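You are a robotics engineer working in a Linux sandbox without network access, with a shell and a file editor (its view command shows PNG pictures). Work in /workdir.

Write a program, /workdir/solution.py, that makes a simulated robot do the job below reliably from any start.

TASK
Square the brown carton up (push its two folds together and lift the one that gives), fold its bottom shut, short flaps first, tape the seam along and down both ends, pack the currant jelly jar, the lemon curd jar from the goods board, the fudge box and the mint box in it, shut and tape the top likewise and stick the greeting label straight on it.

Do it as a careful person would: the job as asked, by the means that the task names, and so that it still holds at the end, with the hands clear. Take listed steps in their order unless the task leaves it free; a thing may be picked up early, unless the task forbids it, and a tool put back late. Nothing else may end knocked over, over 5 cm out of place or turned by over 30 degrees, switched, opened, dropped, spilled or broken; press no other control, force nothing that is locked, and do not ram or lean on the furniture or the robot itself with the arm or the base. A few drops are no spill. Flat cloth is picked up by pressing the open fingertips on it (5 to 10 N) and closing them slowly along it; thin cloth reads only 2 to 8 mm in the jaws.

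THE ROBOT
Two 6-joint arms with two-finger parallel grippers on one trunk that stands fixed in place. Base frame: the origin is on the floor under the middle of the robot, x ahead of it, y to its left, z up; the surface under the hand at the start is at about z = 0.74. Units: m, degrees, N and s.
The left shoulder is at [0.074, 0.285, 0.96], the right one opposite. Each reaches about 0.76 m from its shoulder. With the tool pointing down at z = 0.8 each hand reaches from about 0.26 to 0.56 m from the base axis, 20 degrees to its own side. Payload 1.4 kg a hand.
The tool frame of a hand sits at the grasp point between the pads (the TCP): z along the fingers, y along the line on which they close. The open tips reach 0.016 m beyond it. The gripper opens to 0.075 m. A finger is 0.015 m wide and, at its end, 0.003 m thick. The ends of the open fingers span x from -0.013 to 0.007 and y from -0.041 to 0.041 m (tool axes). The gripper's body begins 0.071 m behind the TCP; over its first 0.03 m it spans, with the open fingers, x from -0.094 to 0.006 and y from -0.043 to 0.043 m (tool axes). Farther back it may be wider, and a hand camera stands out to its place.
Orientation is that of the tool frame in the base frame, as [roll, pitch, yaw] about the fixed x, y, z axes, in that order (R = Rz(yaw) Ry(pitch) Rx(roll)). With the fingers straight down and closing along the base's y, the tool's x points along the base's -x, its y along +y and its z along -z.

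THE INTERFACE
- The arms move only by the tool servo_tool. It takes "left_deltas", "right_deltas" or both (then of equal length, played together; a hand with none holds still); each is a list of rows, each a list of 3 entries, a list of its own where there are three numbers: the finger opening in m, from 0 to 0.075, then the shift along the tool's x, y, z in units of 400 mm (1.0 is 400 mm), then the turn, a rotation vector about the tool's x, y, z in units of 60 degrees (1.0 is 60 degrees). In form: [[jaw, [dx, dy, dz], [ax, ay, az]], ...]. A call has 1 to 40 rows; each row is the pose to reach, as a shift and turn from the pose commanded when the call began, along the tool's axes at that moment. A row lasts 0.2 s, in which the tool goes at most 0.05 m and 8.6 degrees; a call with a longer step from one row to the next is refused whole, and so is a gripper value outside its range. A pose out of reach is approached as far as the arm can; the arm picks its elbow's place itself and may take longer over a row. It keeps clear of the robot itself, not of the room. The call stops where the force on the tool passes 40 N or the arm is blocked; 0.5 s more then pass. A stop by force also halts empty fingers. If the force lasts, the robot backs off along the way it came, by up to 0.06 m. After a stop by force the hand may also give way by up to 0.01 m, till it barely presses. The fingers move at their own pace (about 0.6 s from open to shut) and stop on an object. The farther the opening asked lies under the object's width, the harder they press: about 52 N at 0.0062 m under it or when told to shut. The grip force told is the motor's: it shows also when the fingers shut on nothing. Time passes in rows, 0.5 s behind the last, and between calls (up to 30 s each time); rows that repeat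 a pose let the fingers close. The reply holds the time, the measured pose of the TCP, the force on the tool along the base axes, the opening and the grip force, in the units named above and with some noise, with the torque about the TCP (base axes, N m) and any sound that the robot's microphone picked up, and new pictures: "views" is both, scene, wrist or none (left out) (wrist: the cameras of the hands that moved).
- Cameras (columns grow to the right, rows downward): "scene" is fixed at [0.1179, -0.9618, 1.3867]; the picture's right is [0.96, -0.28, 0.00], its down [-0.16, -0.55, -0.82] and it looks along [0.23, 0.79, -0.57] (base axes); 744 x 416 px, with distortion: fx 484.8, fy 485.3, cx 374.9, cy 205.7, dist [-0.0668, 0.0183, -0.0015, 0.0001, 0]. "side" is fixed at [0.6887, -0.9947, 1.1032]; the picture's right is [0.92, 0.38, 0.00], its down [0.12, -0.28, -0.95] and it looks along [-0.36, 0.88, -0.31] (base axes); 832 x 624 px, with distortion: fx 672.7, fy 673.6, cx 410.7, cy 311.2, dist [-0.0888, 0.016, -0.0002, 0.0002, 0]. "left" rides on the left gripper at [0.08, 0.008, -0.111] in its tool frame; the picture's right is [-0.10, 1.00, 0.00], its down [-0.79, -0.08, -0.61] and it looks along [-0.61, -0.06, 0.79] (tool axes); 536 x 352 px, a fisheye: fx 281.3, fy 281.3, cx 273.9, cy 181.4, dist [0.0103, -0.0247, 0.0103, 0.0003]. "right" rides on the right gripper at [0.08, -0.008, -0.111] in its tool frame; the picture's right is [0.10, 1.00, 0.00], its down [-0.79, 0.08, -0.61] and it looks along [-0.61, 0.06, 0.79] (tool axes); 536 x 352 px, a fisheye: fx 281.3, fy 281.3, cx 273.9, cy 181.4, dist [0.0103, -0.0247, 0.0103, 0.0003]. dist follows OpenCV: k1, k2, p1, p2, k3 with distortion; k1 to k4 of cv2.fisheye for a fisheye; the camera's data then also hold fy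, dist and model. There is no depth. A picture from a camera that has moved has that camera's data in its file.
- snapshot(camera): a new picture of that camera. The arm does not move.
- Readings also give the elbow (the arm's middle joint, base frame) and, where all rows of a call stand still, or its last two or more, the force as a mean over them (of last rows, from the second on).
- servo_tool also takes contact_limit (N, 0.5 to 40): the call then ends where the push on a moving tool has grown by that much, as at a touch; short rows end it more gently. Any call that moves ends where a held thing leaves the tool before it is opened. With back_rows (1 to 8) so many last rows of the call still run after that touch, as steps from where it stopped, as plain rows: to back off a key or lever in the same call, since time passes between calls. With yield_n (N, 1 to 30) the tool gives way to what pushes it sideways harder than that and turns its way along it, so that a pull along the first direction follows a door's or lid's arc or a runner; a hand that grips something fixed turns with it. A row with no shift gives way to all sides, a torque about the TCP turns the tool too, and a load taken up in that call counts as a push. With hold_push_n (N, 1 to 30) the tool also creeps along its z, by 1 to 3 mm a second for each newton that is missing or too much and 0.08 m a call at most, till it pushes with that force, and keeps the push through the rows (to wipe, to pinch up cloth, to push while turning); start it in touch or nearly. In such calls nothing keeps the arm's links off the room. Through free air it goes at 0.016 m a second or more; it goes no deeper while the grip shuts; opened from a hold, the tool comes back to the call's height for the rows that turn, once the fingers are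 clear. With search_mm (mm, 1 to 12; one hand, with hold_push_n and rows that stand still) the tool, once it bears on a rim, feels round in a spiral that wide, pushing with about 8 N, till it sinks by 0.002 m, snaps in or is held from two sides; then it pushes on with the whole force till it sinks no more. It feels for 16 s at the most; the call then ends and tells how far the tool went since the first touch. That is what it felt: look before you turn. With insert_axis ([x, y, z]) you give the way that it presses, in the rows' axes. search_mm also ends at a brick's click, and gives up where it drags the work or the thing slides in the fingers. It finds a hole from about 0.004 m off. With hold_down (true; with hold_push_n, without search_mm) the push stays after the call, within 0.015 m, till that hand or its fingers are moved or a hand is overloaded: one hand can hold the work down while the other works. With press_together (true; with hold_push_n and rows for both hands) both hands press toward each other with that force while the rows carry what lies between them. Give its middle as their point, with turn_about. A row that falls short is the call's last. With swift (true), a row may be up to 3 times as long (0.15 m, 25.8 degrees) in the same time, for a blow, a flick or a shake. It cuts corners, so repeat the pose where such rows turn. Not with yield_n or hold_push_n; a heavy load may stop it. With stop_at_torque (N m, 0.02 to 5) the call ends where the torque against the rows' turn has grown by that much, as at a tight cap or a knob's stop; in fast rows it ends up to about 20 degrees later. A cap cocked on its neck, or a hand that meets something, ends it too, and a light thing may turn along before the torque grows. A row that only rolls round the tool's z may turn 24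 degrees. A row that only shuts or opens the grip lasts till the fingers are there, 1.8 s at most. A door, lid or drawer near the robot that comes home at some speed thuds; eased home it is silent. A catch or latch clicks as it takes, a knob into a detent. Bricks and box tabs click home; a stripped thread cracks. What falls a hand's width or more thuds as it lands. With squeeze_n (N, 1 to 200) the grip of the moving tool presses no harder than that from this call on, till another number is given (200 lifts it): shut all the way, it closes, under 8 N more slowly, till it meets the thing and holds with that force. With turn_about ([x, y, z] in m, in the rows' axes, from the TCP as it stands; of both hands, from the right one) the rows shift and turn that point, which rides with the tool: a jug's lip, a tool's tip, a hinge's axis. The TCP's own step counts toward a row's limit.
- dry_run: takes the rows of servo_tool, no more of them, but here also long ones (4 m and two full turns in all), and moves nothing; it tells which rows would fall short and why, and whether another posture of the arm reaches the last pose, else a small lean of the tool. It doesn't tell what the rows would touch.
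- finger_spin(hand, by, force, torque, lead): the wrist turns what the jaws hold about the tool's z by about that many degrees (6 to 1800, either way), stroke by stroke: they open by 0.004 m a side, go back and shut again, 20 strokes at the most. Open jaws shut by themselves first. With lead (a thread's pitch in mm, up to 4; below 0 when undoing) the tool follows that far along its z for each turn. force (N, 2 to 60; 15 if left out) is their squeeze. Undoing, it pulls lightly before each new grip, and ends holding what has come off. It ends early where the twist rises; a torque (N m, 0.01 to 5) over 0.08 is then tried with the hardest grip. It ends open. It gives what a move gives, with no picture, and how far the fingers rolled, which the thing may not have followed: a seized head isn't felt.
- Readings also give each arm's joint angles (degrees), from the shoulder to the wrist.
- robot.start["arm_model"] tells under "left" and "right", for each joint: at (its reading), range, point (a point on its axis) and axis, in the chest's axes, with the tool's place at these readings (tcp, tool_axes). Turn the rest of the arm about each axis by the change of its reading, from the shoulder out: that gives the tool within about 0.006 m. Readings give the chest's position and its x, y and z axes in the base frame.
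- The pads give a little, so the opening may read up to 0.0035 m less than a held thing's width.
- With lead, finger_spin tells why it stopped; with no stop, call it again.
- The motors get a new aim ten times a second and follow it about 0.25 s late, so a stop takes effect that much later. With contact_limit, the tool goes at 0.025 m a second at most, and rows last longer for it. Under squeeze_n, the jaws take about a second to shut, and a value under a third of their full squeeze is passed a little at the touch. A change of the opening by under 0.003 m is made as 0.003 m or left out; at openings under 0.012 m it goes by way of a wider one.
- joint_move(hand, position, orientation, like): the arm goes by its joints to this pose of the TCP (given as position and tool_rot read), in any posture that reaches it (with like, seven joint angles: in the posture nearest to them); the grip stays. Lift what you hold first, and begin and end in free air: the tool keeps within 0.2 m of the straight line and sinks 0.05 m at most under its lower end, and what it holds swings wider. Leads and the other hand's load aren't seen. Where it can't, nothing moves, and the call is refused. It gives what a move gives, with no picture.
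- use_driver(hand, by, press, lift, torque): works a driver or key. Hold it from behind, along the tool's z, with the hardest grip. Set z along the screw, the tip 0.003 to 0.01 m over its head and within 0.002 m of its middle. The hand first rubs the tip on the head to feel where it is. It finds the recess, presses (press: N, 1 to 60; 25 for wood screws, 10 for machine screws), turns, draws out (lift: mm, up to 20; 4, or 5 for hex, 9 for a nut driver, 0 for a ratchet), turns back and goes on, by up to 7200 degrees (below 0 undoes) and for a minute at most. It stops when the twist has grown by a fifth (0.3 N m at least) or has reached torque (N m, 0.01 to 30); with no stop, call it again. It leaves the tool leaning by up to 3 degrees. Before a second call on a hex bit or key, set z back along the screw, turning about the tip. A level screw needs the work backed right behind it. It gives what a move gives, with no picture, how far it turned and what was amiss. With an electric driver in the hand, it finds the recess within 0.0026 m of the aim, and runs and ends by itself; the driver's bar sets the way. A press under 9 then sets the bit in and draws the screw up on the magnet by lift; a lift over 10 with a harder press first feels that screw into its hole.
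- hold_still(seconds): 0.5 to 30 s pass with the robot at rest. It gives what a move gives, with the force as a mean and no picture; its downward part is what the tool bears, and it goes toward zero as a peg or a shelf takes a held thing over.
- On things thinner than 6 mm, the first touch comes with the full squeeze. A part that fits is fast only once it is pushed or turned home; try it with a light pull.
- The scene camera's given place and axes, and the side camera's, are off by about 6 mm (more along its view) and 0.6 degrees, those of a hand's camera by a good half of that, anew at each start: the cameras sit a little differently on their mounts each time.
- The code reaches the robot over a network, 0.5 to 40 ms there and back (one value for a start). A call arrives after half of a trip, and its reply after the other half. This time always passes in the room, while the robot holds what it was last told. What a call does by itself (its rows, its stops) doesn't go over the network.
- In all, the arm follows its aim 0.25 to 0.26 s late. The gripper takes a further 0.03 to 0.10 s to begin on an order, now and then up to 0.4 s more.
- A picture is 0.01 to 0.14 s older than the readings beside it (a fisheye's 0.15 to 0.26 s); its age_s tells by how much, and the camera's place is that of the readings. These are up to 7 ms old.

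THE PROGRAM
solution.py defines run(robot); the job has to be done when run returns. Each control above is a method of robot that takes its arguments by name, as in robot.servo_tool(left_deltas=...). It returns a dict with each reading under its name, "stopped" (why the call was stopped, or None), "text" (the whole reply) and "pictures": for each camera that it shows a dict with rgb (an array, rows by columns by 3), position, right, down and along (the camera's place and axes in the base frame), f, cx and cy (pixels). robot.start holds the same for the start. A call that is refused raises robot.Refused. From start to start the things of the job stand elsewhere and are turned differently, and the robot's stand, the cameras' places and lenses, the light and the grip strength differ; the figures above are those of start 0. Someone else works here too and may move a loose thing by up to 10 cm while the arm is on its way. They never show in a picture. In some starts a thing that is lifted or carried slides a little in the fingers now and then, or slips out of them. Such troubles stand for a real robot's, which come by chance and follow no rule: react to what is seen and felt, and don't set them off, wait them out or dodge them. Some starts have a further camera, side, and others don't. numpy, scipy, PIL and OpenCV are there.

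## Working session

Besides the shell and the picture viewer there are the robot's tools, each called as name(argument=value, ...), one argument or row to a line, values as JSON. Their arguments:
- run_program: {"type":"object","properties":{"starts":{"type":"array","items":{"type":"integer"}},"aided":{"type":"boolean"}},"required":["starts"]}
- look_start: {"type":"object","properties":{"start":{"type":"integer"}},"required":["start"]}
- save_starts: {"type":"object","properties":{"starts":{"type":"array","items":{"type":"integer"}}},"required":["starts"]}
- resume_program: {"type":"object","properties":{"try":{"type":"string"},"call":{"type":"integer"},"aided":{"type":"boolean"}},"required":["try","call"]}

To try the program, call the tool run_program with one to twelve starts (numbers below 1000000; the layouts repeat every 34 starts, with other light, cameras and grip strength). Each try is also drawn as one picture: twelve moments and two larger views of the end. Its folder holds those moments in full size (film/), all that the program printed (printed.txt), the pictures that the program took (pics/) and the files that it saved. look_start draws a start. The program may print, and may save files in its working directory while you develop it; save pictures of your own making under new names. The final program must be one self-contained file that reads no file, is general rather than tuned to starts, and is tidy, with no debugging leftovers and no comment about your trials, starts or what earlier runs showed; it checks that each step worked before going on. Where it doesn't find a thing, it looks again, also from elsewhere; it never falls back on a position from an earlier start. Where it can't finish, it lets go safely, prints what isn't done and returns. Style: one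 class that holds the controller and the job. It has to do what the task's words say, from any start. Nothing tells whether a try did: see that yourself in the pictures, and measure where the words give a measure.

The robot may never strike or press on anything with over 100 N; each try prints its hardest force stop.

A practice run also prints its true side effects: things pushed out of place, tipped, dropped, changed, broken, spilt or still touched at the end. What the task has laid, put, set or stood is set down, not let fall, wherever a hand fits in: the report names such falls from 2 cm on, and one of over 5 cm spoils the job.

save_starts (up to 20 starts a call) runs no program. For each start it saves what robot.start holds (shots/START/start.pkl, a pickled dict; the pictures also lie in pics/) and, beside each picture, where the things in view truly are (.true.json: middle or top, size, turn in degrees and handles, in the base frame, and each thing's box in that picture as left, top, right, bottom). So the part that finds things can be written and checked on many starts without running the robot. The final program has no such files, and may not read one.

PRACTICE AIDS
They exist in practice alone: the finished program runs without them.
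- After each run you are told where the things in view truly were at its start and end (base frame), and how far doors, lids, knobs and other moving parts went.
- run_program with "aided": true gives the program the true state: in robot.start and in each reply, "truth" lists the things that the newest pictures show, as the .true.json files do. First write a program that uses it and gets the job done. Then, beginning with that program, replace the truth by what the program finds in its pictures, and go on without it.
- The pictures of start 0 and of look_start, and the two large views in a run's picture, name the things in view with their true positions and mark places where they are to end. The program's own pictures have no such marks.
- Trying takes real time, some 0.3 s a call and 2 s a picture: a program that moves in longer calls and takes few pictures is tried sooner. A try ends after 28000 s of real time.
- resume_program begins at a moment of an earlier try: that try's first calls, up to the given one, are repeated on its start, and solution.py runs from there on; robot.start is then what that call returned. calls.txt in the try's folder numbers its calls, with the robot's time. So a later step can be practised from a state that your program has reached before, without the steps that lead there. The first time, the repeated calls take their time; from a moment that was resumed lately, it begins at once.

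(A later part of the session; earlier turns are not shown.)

```bash
cd /workdir; wc -l src/*.py; cat src/76_tape.py
```

```text
   269 src/00_head.py
   230 src/10_kin.py
   194 src/20_move.py
    87 src/30_cam.py
   155 src/40_cal.py
   145 src/50_fit.py
   167 src/55_scene.py
   111 src/60_see.py
   153 src/70_square.py
   141 src/72_carry.py
   154 src/74_fold.py
   293 src/76_tape.py
    89 src/78_turn.py
   114 src/80_pack.py
    71 src/82_label.py
    88 src/90_run.py
     3 src/99_tail.py
  2464 total

    # ------------------------------------------------------------------ taping

    @staticmethod
    def gun_grips(taping):
        """Tool poses in the gun's frame, the best first: those for taping, or all that reach it where it lies."""
        others = [(35, 0), (25, 0), (45, 0), (12, 180), (15, 0), (25, 180), (0, 180), (5, 0), (-15, 180)]
        pitch, roll = np.transpose([(12, 180), (5, 180), (19, 180)] if taping else others)
        return pose([-0.087, -0.024, 0.029], attitude(0, pitch, roll))

    def plan_gun(self, frames, taping):
        """The right hand's best grip on the gun at some frames; at the first it may lean, and the gun turns with it."""
        grips = self.gun_grips(taping)
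        rank, lean = options(range(len(grips)), [0] if taping else [0, -14, 14, -28, 28])
        grips = grips[rank.astype(int)]
        leaning = pose(grips[:, :3, 3], spin(0, lean) @ grips[:, :3, :3])
        tools = np.stack([frames[0] @ leaning] + [frame @ grips for frame in frames[1:]], 1)
        tools = np.concatenate([tools, backed(tools, 0.06)], 1)
        best, worth = self.choose("right", tools, 0.001 * rank + 0.002 * np.abs(lean), 0.012, jaw=0.05, skip=FINGERTIPS,
                                  ignore=["tape gun"], other=False)
        return SimpleNamespace(hand="right", grip=leaning[best], held=grips[best], worth=worth)

    def parking_place(self):
        """A place near the gun's own where it can be taken in the grip for taping."""
        home = self.at["tape gun"]
        x, y, turn = options(np.arange(max(self.edge + 0.1, 0.32), 0.53, 0.02),
                             home[1, 3] + np.arange(-0.1, 0.07, 0.02), np.arange(65, 116, 10))
        frames = pose(np.c_[x, y, 0 * x + TABLE], spin(2, turn + np.degrees(np.arctan2(y + 0.3, x - 0.06))))
        points = place(frames, GUN_BALLS[:, :3])
        cartons = [block(frame, [0.22, 0.16, 0.3]) for frame in (self.at["carton"], self.work_places("top")[0][0])]
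        room = np.min([self.room(points, ("tape gun",)) - 0.05]
                      + [self.distance(points, box).min(-1) - 0.14 for box in cartons], 0)
        here, there = (self.solve("right", at @ self.gun_grips(False))[1] for at in (home, frames[:, None]))
        taping = self.solve("right", frames[:, None] @ self.gun_grips(True))[1]
        ease = np.minimum(np.minimum(here, there).max(1), taping.max(1))
        return frames[np.argmax(np.minimum(ease, 15) * 0.005 + np.minimum(room, 0) - 0.1 * np.abs(y - home[1, 3]))]

    def take_gun(self, taping, also=()):
        """Pick the tape gun up by its handle, in a grip that serves at other frames too."""
        for attempt in range(3):
            plan = self.reach_for("tape gun", lambda: self.plan_gun([self.at["tape gun"], *also], taping), 0.05, 0.06)
            tool = self.at["tape gun"] @ plan.grip
            if self.grasp("right", tool, 0.022, 200, 0.06):
                self.gun_home = self.at["tape gun"] if self.gun_home is None else self.gun_home
                self.hold_gun(inverse(plan.held))
                if taping:
                    self.mark_gun()
                return self.lift("right", tool, 0.14 if taping else 0.04)
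        raise RuntimeError("the tape gun cannot be gripped")

    def hold_gun(self, in_hand):
        self.take("tape gun", "right", in_hand, 0.46, GUN_BALLS, (-0.01, -0.015, 0.029))

    def sight_gun(self):
        """A picture from the hand that holds the gun, and the frame in which the gun is taken to be."""
        view = self.snap("right")
        return view, view.frame @ inverse(self.mount["right"]) @ self.load["right"].frame

    def mark_gun(self):
        """Note the tape roll's edges as the hand sees them while the gun still lies flat."""
        view, frame = self.sight_gun()
        radius, angle = options(np.arange(0.03, 0.06, 0.0004), np.arange(90, 271, 3))
        axes = spin(2, angle)
        points = radius[:, None] * axes[..., 0] + 0.054 * UP
        seen, across = self.sighted(view, place(frame, points), axes[..., 1] @ frame[:3, :3].T, [])
        strong = self.support(view, place(frame, points[None, seen]), across)[0] > 0.7
        self.gun_marks = points[seen][strong], across[strong]

    def gauge_gun(self):
        """See from those edges how far the gun has slid and turned between the fingers."""
        (view, frame), (points, across), in_hand = self.sight_gun(), self.gun_marks, self.load["right"].frame
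        slide, aside, turn = options(0.0007 * np.arange(-4, 16), 0.0005 * np.arange(-2, 3), np.arange(-12, 13))
        pivot = inverse(in_hand)[:3, 3]
        moves = pose(pivot + np.c_[slide, aside, 0 * slide], spin(1, turn)) @ pose(-pivot)
        fits = self.support(view, place(frame @ moves, points), across).mean(1)
        if fits.max() > SURE:
            self.hold_gun(in_hand @ moves[np.argmax(fits - 0.01 * np.abs(turn) - 10 * np.abs(slide))])
        self.bearing["right"] = place(self.load["right"].frame, ROLLER)

    def over(self, hand, tool, height):
        """The pose straight over another that is as near to a height as the arm allows."""
        heights = np.linspace(height, 0.03, 6)
        tools = pose(tool[:3, 3] + np.outer(heights, UP), tool[:3, :3])
        return tools[self.choose(hand, tools[:, None], -0.1 * heights, 0.01, other=False)[0]]

    def lift(self, hand, tool, height):
        self.line(**{hand: [shifted(tool, 0.02 * UP), self.over(hand, tool, height)]}, speed=0.07)

    def put_down(self, hand, frame, jaw, back=0.06):
        """Set what a hand bears straight down at a frame and let go of it."""
        load = self.load[hand]
        tool = frame @ inverse(load.frame)
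        self.make_way(hand, tool)
        self.go(hand, self.over(hand, tool, np.clip((self.aimed(hand) - tool)[2, 3], 0.03, 0.14)), speed=0.15)
        self.line(**{hand: shifted(tool, 0.03 * UP)}, speed=0.08)
        self.settle(hand, within=0.004, tries=1)
        self.line(**{hand: shifted(tool, 0.002 * UP)}, speed=0.025)
        self.load[hand] = None
        self.line(**{hand: tool}, hold=2, push={hand: -UP})
        self.leave(hand, jaw, backed(tool, back))
        self.note(load.name, frame)

    def move_gun(self, frame):
        self.take_gun(False, [frame])
        self.put_down("right", frame, 0.05)

    def rolling_gun(self, seam, stops):
        """Tool poses that have the roller's axis at places (along, up) of the seam's frame, the gun leaning onward."""
        along, up, lean = np.transpose(stops)
        rollers = pose(np.stack([along, 0 * along, up], -1), spin(1, lean) @ aim(EY, -UP))
        return seam @ rollers @ pose(-ROLLER) @ inverse(self.load["right"].frame)

    def plan_shutting(self, seam, other):
        """Where the left hand's open fingertips press both long flaps down, out of the gun's way."""
        along, pitch, turn = options([0.04, 0.055, 0.07], np.arange(20, 56, 5), [-15, 0, 15])
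        tools = seam @ tip_at(np.outer(along, EX), attitude(180 + turn, pitch))
        cost = 0.1 * np.abs(along - 0.05) + 0.0001 * (np.abs(pitch - 38) + 2 * np.abs(turn))
        best, worth = self.choose("left", np.stack([shifted(tools, 0.08 * UP), tools], 1), cost, 0.012, jaw=OPEN,
                                  ignore=("carton",) + self.packed, other=other)
        return SimpleNamespace(tool=tools[best], worth=worth)

    def plan_steadying(self, seam, stops):
        """Where a left fingertip, leaning enough to grip, holds the carton down: as near the seam as the gun allows."""
        along, across, yaw, roll = options(np.arange(0.03, 0.091, 0.015), np.arange(-0.056, 0, 0.012),
                                           np.arange(90, 161, 5), [90, -90])
        tools = seam @ tip_at(np.c_[along, across, 0 * along], attitude(yaw, 49, roll))
        balls = self.arm_balls("left", self.solve("left", tools)[0], 0, FINGERTIPS)
        gun_arm = self.solve("right", self.rolling_gun(seam, stops))[0]
        gap = np.min([self.apart("left", *balls, q) for q in gun_arm], 0)
        aside = shifted(tools, np.outer(-0.058 - across, seam[:3, 1]) + 0.02 * UP)
        cost = 0.04 * along - 0.3 * across - np.minimum(gap, 0.018) - 2 * np.minimum(gap, 0.006)
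        best, worth = self.choose("left", np.stack([aside, tools], 1), cost, 0.012, jaw=0, skip=FINGERTIPS,
                                  ignore=("carton",) + self.packed, other=False)
        return SimpleNamespace(tool=tools[best], aside=aside[best], worth=min(worth, gap[best]))

    def steady(self, plan):
        """Hold the carton down with the left fingertip."""
        for attempt in range(3):
            self.line(left=shifted(plan.tool, 0.012 * UP), speed=0.08)
            self.line(left=plan.tool, speed=0.025)
            if self.lean(left=-STEADYING * UP):
                return
        raise RuntimeError("the left hand cannot hold the carton down")

    def unsteady(self, plan):
        self.lean(left=0 * UP)
        self.line(left=[shifted(plan.tool, 0.015 * UP), plan.aside])

    def roll(self, seam, stops, speed=0.025, hold=0):
        """Move the gun through stops; says what was heard."""
        heard = len(self.sounds)
        if not self.line(right=self.rolling_gun(seam, stops), speed=speed, hold=hold):
            raise RuntimeError("the tape gun was stopped")
        return self.sounds[heard:]

    def poise(self, seam, stop):
        """Make sure where the roller is, and bring it exactly to a stop nearby in free air."""
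        self.gauge_gun()
        self.roll(seam, [stop], 0.04)
        self.settle("right", within=0.003)

    def hover(self, seam, stop):
        self.go("right", self.rolling_gun(seam, [stop])[0])
        self.poise(seam, stop)

    def bear(self, seam, onward=0, down=0):
        """Press the roller on the carton while the left hand holds against it; with no force given, ease off."""
        force, weight = onward * seam[:3, 0], self.push["left"][2] * UP
        if not self.lean(left=weight - 0.85 * force * weight.any(), right=force - down * UP, rows=5):
            raise RuntimeError("the hands were stopped at the carton")
        if (onward or down) and np.linalg.norm(self.miss("right")) > 0.016:
            self.bear(seam)
            raise RuntimeError("the carton gives way under the roller")

    def stamp(self, seam, stop, onward, down):
        """Set the roller on the carton and press ever harder until the tape is heard to take; says whether it did."""
        heard = len(self.sounds)
        self.roll(seam, [stop], 0.02)
        for force in (4, 5.5, 7):
            self.bear(seam, force * onward, force * down)
            if "rip" in self.sounds[heard:]:
                return True
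        self.bear(seam)
        return False

    def tape_along(self, seam, stops):
        """Set the roller on the near end of the seam and roll it through stops; says what was heard on the way."""
        if not self.stamp(seam, (-SEAM_END, ROLLER_RADIUS, FIRST_LEAN), 0, 1):
            raise RuntimeError("the tape does not take on the seam")
        self.bear(seam, 0.8, 7)
        heard = self.roll(seam, stops, hold=1)
        self.bear(seam)
        return heard

    def tape_wall(self, seam, onward, lean, depths):
        """Press the tape on an end wall depth by depth: the seam's frame as felt, and the stretches laid."""
        stretches = 0
        for k, depth in enumerate(depths):
            if k:
                self.bear(seam)
            stops = [(-onward * END_WALL, depth + more * onward, lean) for more in (0, 0.004)]
            if any(self.stamp(seam, stop, onward, 0) for stop in stops):
                stretches += 1
                felt = self.miss("right") @ seam[:3, 0] - 0.002 * onward
                seam = shifted(seam, np.clip(felt, -0.005, 0.005) * seam[:3, 0])
        return seam, stretches

    def tack(self, end):
        """Press the long flaps flat and fix them with a short strip, since tape takes only on a shut carton."""
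        seam, r = self.seam(end), ROLLER_RADIUS
        stop = (0.0, r, FIRST_LEAN)
        hold = self.plan_shutting(seam, self.solve("right", self.rolling_gun(seam, [stop]))[0][0]).tool
        self.go("left", shifted(hold, 0.08 * UP), OPEN)
        self.settle("left")
        self.line(left=shifted(hold, 0.02 * UP), speed=0.04, push={"left": -5 * UP})
        self.jaw["left"] = 0.026
        went = self.line(left=shifted(hold, 0.002 * UP), speed=0.02, hold=3, push={"left": -HOLDING * UP})
        if not went or abs(self.miss("left")[2]) > 0.02:
            raise RuntimeError("the flaps do not go down")
        self.bends.update({(end, side): 90.0 for side in HINGE})
        self.note("carton", self.at["carton"])
        self.hover(seam, (-SEAM_END, r + 0.022, FIRST_LEAN))
        heard = self.tape_along(seam, [stop])
        self.roll(seam, [(-0.02, r + 0.03, FIRST_LEAN), (-0.1, r + 0.09, FIRST_LEAN)], 0.1)
        self.line(left=shifted(hold, 0.012 * UP), speed=0.02, push={"left": 0 * UP})
        self.line(left=shifted(hold, 0.06 * UP))
        if heard.count("rip") < 2:
            raise RuntimeError(f"the tape does not take on the {end}")
        self.tacked += (end,)

    def lay_tape(self, end):
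        """Run the gun up one end wall, along the seam and down the other, and cut."""
        seam, r, wall, first, last = self.seam(end), ROLLER_RADIUS, END_WALL, FIRST_LEAN, LAST_LEAN
        (high, _, deep), heard = TAIL, len(self.sounds)
        at_first = self.plan_steadying(seam, [(-wall, deep, first), (-wall, high, first)])
        at_last = self.plan_steadying(seam, [(wall + 0.012, high, last), (wall, deep, last), (wall, deep, 34)])
        self.hover(seam, (-wall - 0.022, deep, first))
        self.go("left", at_first.aside, 0)
        self.steady(at_first)
        seam, rising = self.tape_wall(seam, 1, first, TAIL[::-1])
        self.bear(seam)
        self.unsteady(at_first)
        self.go("left", at_last.aside)
        corner = [(-wall - 0.006, high, first), (-wall - 0.002, r + 0.004, first), (-wall + 0.01, r + 0.012, first)]
        self.roll(seam, corner, 0.04)
        self.poise(seam, (-SEAM_END, r + 0.012, first))
        self.tape_along(seam, [(-0.02, r, first + 5), (0.04, r, 35), (SEAM_END, r, last - 4)])
        self.roll(seam, [(SEAM_END + 0.005, r + 0.005, last), (wall + 0.012, r, last)], 0.04)
        self.steady(at_last)
        self.poise(seam, (wall + 0.012, high, last))
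        seam, sinking = self.tape_wall(seam, -1, last, TAIL)
        laid = self.sounds[heard:]
        for lean in (40, 34, 28, 22):
            if ("snap" in self.roll(seam, [(wall + 0.0003 * (42 - lean), deep, lean)], 0.02, 1)
                    or np.linalg.norm(self.miss("right")) > 0.012):
                break
        self.bear(seam)
        self.unsteady(at_last)
        self.roll(seam, [(wall + 0.025, deep, 35), (wall + 0.025, 0.04, 35)], 0.06)
        if min(rising, sinking) < 2 or "snap" in laid[laid.index("rip"):]:
            raise RuntimeError(f"the tape on the {end} is not whole")
        self.strips += (end,)
        if min(rising, sinking) < len(TAIL) and self.strips.count(end) < 2:
            raise RuntimeError(f"the tape on the {end} is short")
        self.taped += (end,)

    def tape(self, end):
        """Shut an end's folded flaps and tape them."""
        if end in self.taped:
            return
        if end not in self.tacked:
            self.fold(end)
        self.bring(end, 0.03, taping=True)
        self.rest("left")
        if self.gun_home is None or self.plan_gun([self.at["tape gun"]], True).worth < 0.002:
            self.move_gun(self.parking_place())
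        self.take_gun(True)
        if end not in self.tacked:
            self.tack(end)
        self.lay_tape(end)
        self.rest("left")
        self.gauge_gun()
        self.put_down("right", self.at["tape gun"], 0.05)
        self.inspect(self.at["carton"])

    def return_gun(self):
        """Put the tape gun back where it lay."""
        for attempt in range(3):
            self.move_gun(self.gun_home)
            off = inverse(self.gun_home) @ self.locate("tape gun", "right")
            if np.linalg.norm(off[:2, 3]) < 0.02 and abs(heading(off[:3, 0])) < 12:
                return
        raise RuntimeError("the tape gun does not come to lie in its place")
```

```bash
cd /workdir; cat src/00_head.py; cat src/60_see.py
```

```text
"""Erect, tape, pack, seal and label a carton with a two-armed robot.

All planning is done in true base coordinates. The joint readings carry constant offsets, which are
measured from overlapping pictures at the outset and are taken out of every reading and command.
"""
import itertools
import re
from types import SimpleNamespace

import cv2
import numpy as np
from scipy import sparse
from scipy.linalg import block_diag
from scipy.spatial.transform import Rotation

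HANDS = ("left", "right")
SIDE = {"left": -1.0, "right": 1.0}
MATE = {"left": "right", "right": "left"}
TABLE = 0.74
EX, EY, UP = np.eye(3)
DOWN = np.diag([-1.0, 1.0, -1.0])

# The arm: link lengths (m), the forearm's crook, the TCP seen from the wrist's centre, joint ranges.
UPPER_ARM, FOREARM, WRIST, CROOK = 0.264, 0.2522, 0.074, np.radians(13.76)
SHOULDER_OUT, SHOULDER_Z = 0.02, 0.96
WRIST_TO_TCP = np.array([0.044, 0.0, 0.1662])
JOINT_RANGE = np.radians([[-148, 173], [-88, 118], [2, 175], [-88, 88], [2, 178], [-118, 118]])
WORKING_RANGE = np.radians([[-110, 120], [-88, 118], [30, 175], [-88, 88], [12, 168], [-118, 118]])
JOINT_STIFFNESS = np.array([80.0, 80.0, 80.0, 10.0, 10.0, 10.0])
JOINT_FLEX = np.radians([0.0, 0.04, 0.04, 0.45, 0.9, 0.0])
JOINT_PLAY = np.radians([0.13, 0.04, 0.02, 0.02, 0.04, 0.03])
JOINT_LAG = np.radians([0.17, 0.45, 0.43, 0.33, 0.3, 0.3])
GREATEST_LEAD, LEAD_PER_NEWTON = 0.038, 0.004
TIP, FINGERTIPS = 0.015, 14
ARM_DOUBT = np.r_[np.radians([1.5, 0.6, 0.6, 3, 3, 4]), [0.01] * 3, [0.015] * 3, [0.003, 0.003, 0.006], [0.005] * 3]
FIXED_DOUBT = np.array([0.008, 0.008, 0.015] + [0.012] * 3)
VIEW_DOUBT = np.array([0.0007] * 3 + [0.002] * 3)
OPEN = 0.075

REST = {"left": (-25, 5, 100, 55, 90, 0), "right": (-35, 5, 100, 55, 90, 0)}

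# Postures (degrees) high over the table whose pictures overlap and tell the joints' offsets apart.
SURVEY = {
    "left": [(46, 22, 110, 69, 131, 6), (32, 29, 80, 73, 113, -91), (31, 22, 94, 48, 81, -92),
             (40, 10, 133, -16, 111, -95), (26, -20, 97, 74, 123, -64), (-33, 22, 116, 76, 45, -11),
             (21, 31, 87, 71, 85, 96), (37, -22, 110, 66, 57, 71), (13, 5, 138, -10, 71, 94)],
    "right": [(-35, 13, 128, 6, 47, 68), (-11, 33, 94, 68, 46, 89), (-15, 33, 82, 70, 101, 87),
              (-21, 25, 107, 76, 50, -22), (58, -32, 107, 76, 89, 91), (-19, -24, 103, 73, 120, -70),
              (-2, 12, 134, -11, 133, -76), (21, 7, 126, 12, 131, -91), (16, 33, 75, 70, 115, -84)],
}


def unit(v):
    v = np.asarray(v, float)
    return v / np.linalg.norm(v, axis=-1, keepdims=True)


def rotation(vector):
    return Rotation.from_rotvec(np.asarray(vector, float)).as_matrix()


def rotvec(matrix):
    return Rotation.from_matrix(matrix).as_rotvec()


def spin(axis, degrees):
    """Rotation about coordinate axis 0, 1 or 2; degrees may be an array."""
    a = np.radians(degrees)
    out = np.zeros(np.shape(a) + (3, 3))
    i, j = (axis + 1) % 3, (axis + 2) % 3
    out[..., axis, axis] = 1
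    out[..., i, i] = out[..., j, j] = np.cos(a)
    out[..., j, i] = np.sin(a)
    out[..., i, j] = -np.sin(a)
    return out


def pose(position=(0, 0, 0), matrix=np.eye(3)):
    position, matrix = np.asarray(position, float), np.asarray(matrix, float)
    out = np.zeros(np.broadcast_shapes(position.shape[:-1], matrix.shape[:-2]) + (4, 4))
    out[..., :3, :3], out[..., :3, 3], out[..., 3, 3] = matrix, position, 1
    return out


def inverse(frame):
    return np.linalg.inv(frame)


def place(frame, points):
    """Points given in a frame, or in each of several frames, in the parent frame."""
    points = np.asarray(points, float)
    shift = frame[..., :3, 3] if points.ndim == 1 else frame[..., None, :3, 3]
    return points @ np.swapaxes(frame[..., :3, :3], -1, -2) + shift


def shifted(frame, by):
    out = np.array(frame)
    out[..., :3, 3] += by
    return out


def backed(tool, by):
    """Tool poses drawn back along their fingers."""
    return shifted(tool, -by * tool[..., :3, 2])


def blend(a, b, t):
    turn = rotation(rotvec(b[:3, :3] @ a[:3, :3].T) * t)
    return pose(a[:3, 3] + (b[:3, 3] - a[:3, 3]) * t, turn @ a[:3, :3])


def aim(z, x):
    """Tool axes with the fingers along z and the flat side as near to x as that allows."""
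    z = unit(z)
    y = unit(np.cross(z, x))
    return np.stack([np.cross(y, z), y, np.broadcast_to(z, y.shape)], -1)


def attitude(yaw=0.0, pitch=0.0, roll=0.0, lean=0.0):
    """Tool axes: fingers down, pitched toward the heading yaw, leaned sideways, rolled about themselves."""
    return spin(2, yaw) @ spin(1, -np.asarray(pitch)) @ spin(0, lean) @ DOWN @ spin(2, roll)


def tip_at(point, axes):
    """Tool pose that has the fingertips at a point."""
    return pose(np.asarray(point, float) - TIP * axes[..., 2], axes)


def heading(v):
    return np.degrees(np.arctan2(v[1], v[0]))


def wrap(degrees, period=360.0):
    return (degrees + period / 2) % period - period / 2


def options(*values):
    """All combinations of some values, one array for each."""
    return np.array(np.meshgrid(*values, indexing="ij"), float).reshape(len(values), -1)


def lattice(*values):
    return options(*values).T


def block(frame, size, rounding=0.0, seamless=()):
    """A box about a frame, its upright edges rounded; at its seamless ends (1, -1 along z) no edge shows."""
    return SimpleNamespace(frame=frame, half=np.asarray(size, float) / 2, rounding=rounding, seamless=seamless)


def brick(centre, size):
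    return block(pose(centre), size)


def disc(centre, diameter, height):
    return block(pose(centre), [diameter, diameter, height], diameter / 2)


STANCES = attitude(*options(np.arange(-180, 180, 15), np.arange(5, 66, 10), np.arange(-180, 180, 30)))

# A colour has a hue where its tones, less those of the table's wood, give over 1 with these weights.
HUES = {"red": (3.3, 0, 0), "yellow": (0, -2.5, 0), "green": (-2.5, -1.5, 0), "blue": (-0.8, 1.6, 0),
        "white": (0, 1.5, 3)}
JAR = [disc([0, 0, 0.035], 0.0515, 0.0705), disc([0, 0, 0.071], 0.044, 0.002)]
BOX = [brick([0, 0, 0.021], [0.05, 0.07, 0.042]), brick([0, 0, 0.0418], [0.042, 0.034, 0.0006])]
BOARD = 0.008
ROLLER, ROLLER_RADIUS = np.array([0.1055, -0.06, 0.029]), 0.013
GUN_BALLS = np.array([(0.028 * np.cos(a), 0.028 * np.sin(a), 0.029, 0.03) for a in np.radians(np.arange(0, 360, 60))]
                     + [(0.065, -0.035, 0.029, 0.03), (0.1055, -0.06, 0.042, 0.015), (0.1055, -0.06, 0.016, 0.015)]
                     + [(x, -0.025, 0.029, 0.02) for x in (-0.12, -0.15, -0.175)])

# Each thing's parts about the middle of its foot, points of a telling hue, and the turn that leaves it alike.
SHAPES = {
    "tape gun": ([disc([0, 0, 0.029], 0.108, 0.048), disc([0, 0, 0.029], 0.074, 0.051),
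                  disc(ROLLER, 0.026, 0.052), brick([-0.124, -0.025, 0.029], [0.127, 0.021, 0.031])],
                 [("red", (0.022, 0, 0.055)), ("red", (-0.022, 0, 0.055)), ("red", (-0.125, -0.025, 0.04))], 360),
    "label": ([brick([0, 0, 0.0745], [0.114, 0.076, 0.001])],
              [("red", (0.047, 0.031, 0.075)), ("white", (0.028, 0, 0.075)), ("white", (-0.032, 0, 0.075))], 180),
    "fudge box": (BOX, [("green", (0, 0.026, 0.04)), ("green", (0, -0.026, 0.04))], 180),
    "mint box": (BOX, [("blue", (0, 0.026, 0.04)), ("blue", (0, -0.026, 0.04))], 180),
    "currant jelly jar": (JAR, [("red", (0, 0, 0.02))], 0),
    "lemon curd jar": (JAR, [("yellow", (0, 0, 0.025))], 0),
    "goods board": ([brick([0, 0, BOARD / 2], [0.18, 0.18, BOARD])], [], 90),
}
GOODS = ("currant jelly jar", "lemon curd jar", "fudge box", "mint box")

# A jar's own frame when it lies with its lid toward y, and the other shapes that the goods may show after a fall.
LYING = pose([0, -0.036, 0.026], spin(0, -90))
LYING_JAR = [block(LYING @ pose([0, 0, 0.038]), [0.0515, 0.001, 0.068], seamless=(1, -1)),
             block(LYING @ pose([0, 0, 0.015], DOWN), [0.048, 0.048, 0.028], 0.024),
             block(LYING @ pose([0, 0, 0.065], DOWN), [0.0515, 0.0515, 0.012], 0.0257),
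             block(LYING @ pose([0, 0, 0.065]), [0.0515, 0.0515, 0.012], 0.0257)]
LYING_PLAN = [brick([0, 0, 0.03], [0.0515, 0.072, 0.001])]
TIPPED = {name: [(LYING_JAR, [(hue, (0, -0.026, 0.04))], 180)] for name, hue in zip(GOODS[:2], ("red", "yellow"))}
TIPPED.update({name: [([brick([0, 0, z / 2], [x, y, z])], [(hue, (k * x, k * y, z)) for k in (0.4, -0.4)], 180)
                      for x, y, z in ((0.05, 0.042, 0.07), (0.042, 0.07, 0.05))]
               for name, hue in zip(GOODS[2:], ("green", "blue"))})

# The hand just fits into the carton, upright and with its camera outside. For each of the goods: the hand's place in
# the carton's frame, its camera's heading, its lean, and how far off the middle it holds the thing.
SLOTS = dict(zip(GOODS, [(-0.071, 0.001, 177, 0, 0), (-0.01, 0.041, 107, 0, 0),
                         (0.076, -0.027, 0, -17, 0.015), (0.068, 0.023, 0, 14, 0.006)]))

# The carton's frame: x along the seam toward the right wall, y toward the front wall, z toward the top.
LENGTH, WIDTH, CARD, FLAP = 0.21, 0.15, 0.0035, 0.076
HINGE = {"left": 0.047, "right": 0.047, "front": 0.0515, "back": 0.0515}
OPPOSITE = {"left": "right", "right": "left", "front": "back", "back": "front"}
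ENDS = {"bottom": -1, "top": 1}

# The walls' shear from square (degrees), and how far an open and a shut end lie from the carton's middle.
FLAT, SPRUNG, RELAXED = 88.0, 15.0, 7.0
RIM, SHUT = 0.127, 0.0528

# A short flap is bent gripped up to this angle, and a bent flap is held for so many seconds.
GRIPPED, SETTING_TIME = 55, 15

# How well a shape's edges must fit a picture's.
LIKELY, SURE = 0.33, 0.45

# Taping: the left hand's forces, the roller's places along the seam, the gun's leans, and the depths down each end.
HOLDING, STEADYING = 8.5, 12.0
SEAM_END, END_WALL, FIRST_LEAN, LAST_LEAN = 0.097, LENGTH / 2 + CARD + ROLLER_RADIUS, 15, 50
TAIL = (-0.012, -0.031, -0.048)

# Where, with either end up, and at what heading of the seam both arms reach the carton best and keep apart.
WORK_PLACE, WORK_HEADING = {"bottom": (0.43, -0.145), "top": (0.445, -0.195)}, {"bottom": 138, "top": 131}


class CartonPacker:
    """The controller and the job."""

    def __init__(self, robot):
        self.robot = robot
        self.reply = robot.start
        self.base = {h: np.array([0.06, -0.3 * SIDE[h], 0.0]) for h in HANDS}
        self.offset = {h: np.zeros(6) for h in HANDS}
        self.stand = {h: np.eye(4) for h in HANDS}
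        self.load = {h: None for h in HANDS}
        self.sense = {h: np.zeros(6) for h in HANDS}
        self.push = {h: np.zeros(3) for h in HANDS}
        self.bearing = {h: TIP * UP for h in HANDS}
        self.sent = {h: self.read_pose(h) for h in HANDS}
        self.goal = {h: self.joints(h) for h in HANDS}
        self.trim = {h: np.zeros(6) for h in HANDS}
        self.jaw = {h: OPEN for h in HANDS}
        self.greatest_lead = GREATEST_LEAD
        self.sounds = []
        self.mount = {}
        self.fixed = {}
        self.wood = {}
        self.at = {}
        self.shapes = dict(SHAPES)
        self.packed = ()
        self.tacked = ()
        self.strips = ()
        self.taped = ()
        self.fallen = None
        self.gun_home = None
        self.gun_marks = None
        self.shear = FLAT
        self.bends = {key: 0.0 for key in itertools.product(ENDS, HINGE)}
        self.obstacles = {
            "table": block(pose([0.6, 0, TABLE - 0.1]), [0.9, 2.0, 0.2]),
            "plate": block(pose([0.04, 0, 0.851]), [0.264, 1.0, 0.076]),
            "left shoulder": block(pose(self.base["left"] + 0.92 * UP), [0.15, 0.15, 0.16], 0.075),
            "right shoulder": block(pose(self.base["right"] + 0.92 * UP), [0.15, 0.15, 0.16], 0.075),
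            "mast": block(pose([0.0, 0, 1.3]), [0.07, 0.07, 0.9], 0.035),
        }


    # ------------------------------------------------------------------ the carton's shape

    @staticmethod
    def wall(side, shear):
        """A wall's frame (x along it, y outward, z toward the top) in the carton's, and its length."""
        sign, slant = 1 if side in ("front", "right") else -1, spin(2, shear)
        if side in ("front", "back"):
            middle, out, length = sign * WIDTH / 2 * slant[:, 1], sign * EY, LENGTH
        else:
            middle, out, length = sign * LENGTH / 2 * EX, sign * slant[:, 0], WIDTH
        return pose(middle + CARD / 2 * out, np.stack([np.cross(out, UP), out, UP], 1)), length

    def flap(self, end, side, angle, shear):
        """A flap's frame (x along its hinge, y outward, z toward its rim) in the carton's."""
        wall = self.wall(side, shear)[0] @ pose(matrix=spin(1, 90 - 90 * ENDS[end]))
        return wall @ pose(HINGE[side] * UP, spin(0, angle))

    def plates(self, shear, bends):
        """The carton's walls and flaps by name, in its own frame."""
        plates = {}
        for side in HINGE:
            wall, length = self.wall(side, shear)
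            unbent = [ENDS[end] for end in ENDS if abs(bends[end, side]) < 15]
            plates[side] = block(wall, [length, CARD, 2 * HINGE[side]], 0, unbent)
            for end in ENDS:
                middle = self.flap(end, side, bends[end, side], shear) @ pose(FLAP / 2 * UP)
                plates[f"{end} {side}"] = block(middle, [length - 0.004, CARD, FLAP], 0, [-1])
        return plates

    def lying(self, frame, shear=FLAT):
        """The carton's frame when it lies on its front wall, with the seam along a frame's x."""
        height = TABLE + CARD + WIDTH / 2 * np.cos(np.radians(shear))
        return pose(np.r_[frame[:2, 3], height], spin(2, heading(frame[:3, 0])) @ spin(0, -90))

    @staticmethod
    def resting(frame):
        """The frame in which the open carton comes to rest when it falls from a frame."""
        axis = np.abs(frame[2, :3]).argmax()
        turn = Rotation.align_vectors([UP], [np.sign(frame[2, axis]) * frame[:3, axis]])[0].as_matrix()
        height = (LENGTH / 2 + CARD, WIDTH / 2 + CARD, RIM)[axis]
        return pose(np.r_[frame[:2, 3], TABLE + height], turn @ frame[:3, :3])

    def agreement(self, views, parts, others=(), blur=0.001):
        """How much of the outline of some parts the pictures show."""
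        points, ways = self.outline(parts)
        total = 0.0
        for view in views:
            seen, across = self.sighted(view, points, ways, list(parts) + list(others) + self.occluders("carton"))
            if seen.any():
                total += (self.support(view, points[None, seen], across, blur) - 0.1).sum()
        return total

    def sheared(self, frame, shear):
        """The carton's frame at another shear; a carton that lies keeps its lowest wall in place."""
        moved = (spin(2, self.shear) - spin(2, shear))[:, 1] * WIDTH / 2
        return frame @ pose(moved * np.round(-frame[2, 1]))

    def size_up(self, views, frame, reach=0.005, slack=0, flaps=()):
        """Fit the carton's place, its shear within some slack and some flaps' bends: its frame and how well it fits."""
        def fitted(shear, finest):
            parts = list(self.plates(shear, self.bends).values())
            return self.match(views, "carton", parts, self.sheared(frame, shear), reach, 400 * reach, finest) + (shear,)

        for step, finest in ((7, 0.011), (2, 0.003)):
            shears = np.unique(np.clip(self.shear + step * np.arange(-(slack // step), slack // step + 1), -45, FLAT))
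            frame, fit, self.shear = max((fitted(shear, finest) for shear in shears), key=lambda found: found[1])
            reach, slack = min(reach, 0.006), min(slack, 4)
            for key in flaps:
                name = " ".join(key)
                others = self.posed([p for k, p in self.plates(self.shear, self.bends).items() if k != name], frame)
                angles = np.arange(-12, 100, 4) if step > 2 else self.bends[key] + np.arange(-5, 6)
                self.bends[key] = max(angles, key=lambda angle: self.agreement(
                    views, self.posed([self.plates(self.shear, {**self.bends, key: angle})[name]], frame), others,
                    0.0002 * step) - 0.03 * abs(angle - self.bends[key]))
        return fitted(self.shear, 0.0015)[:2]

    def recognise(self, views, guesses, slack, flaps):
        """Take the carton's place and shape from pictures, near one of some frames if need be; False if unsure."""
        shape = self.shear, self.bends

        def sized_up(frame, reach):
            self.shear, self.bends = shape[0], dict(shape[1])
            return self.size_up(views, frame, reach, slack, flaps) + (self.shear, self.bends)

        found = [sized_up(guesses[0], 0.025)]
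        if found[0][1] < SURE + 0.15:
            shears = shape[0] + np.array([0, -12, 12] if slack else [0])
            shapes = [list(self.plates(shear, shape[1]).values()) for shear in shears]
            places = [self.match(views, "carton", parts, at, 0.015, 6, 0.016) for guess in guesses for parts in shapes
                      for at, _ in self.likely_places(views, parts, guess, 0.15, 90)[:8]]
            found += [sized_up(at, 0.015) for at, _ in sorted(places, key=lambda pair: -pair[1])[:3]]
        frame, fit, self.shear, self.bends = max(found, key=lambda entry: entry[1])
        sure = fit > SURE - 0.08 * (np.abs(frame - guesses[0]) < [0.09, 0.09, 0.09, 0.015]).all()
        if sure:
            self.note("carton", frame)
        else:
            self.shear, self.bends = shape
        return sure

    def inspect(self, expected, slack=0, flaps=(), otherwise=()):
        """Measure the carton from fresh pictures; it may have slid, tipped or been moved."""
        views = []
        self.note("carton", expected)
        for attempt in range(3):
            for hand in (h for h in HANDS if self.load[h] is None):
                views.append(self.lookout(hand, expected[:3, 3], 0.35 + 0.03 * attempt, 54, views, 27))
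            views += [self.snap("scene")] if attempt == 1 else []
            if self.recognise(views, [expected, *otherwise], slack + 21 * attempt * (slack > 0), flaps):
                return
        raise RuntimeError("the carton is not as it should be")
```

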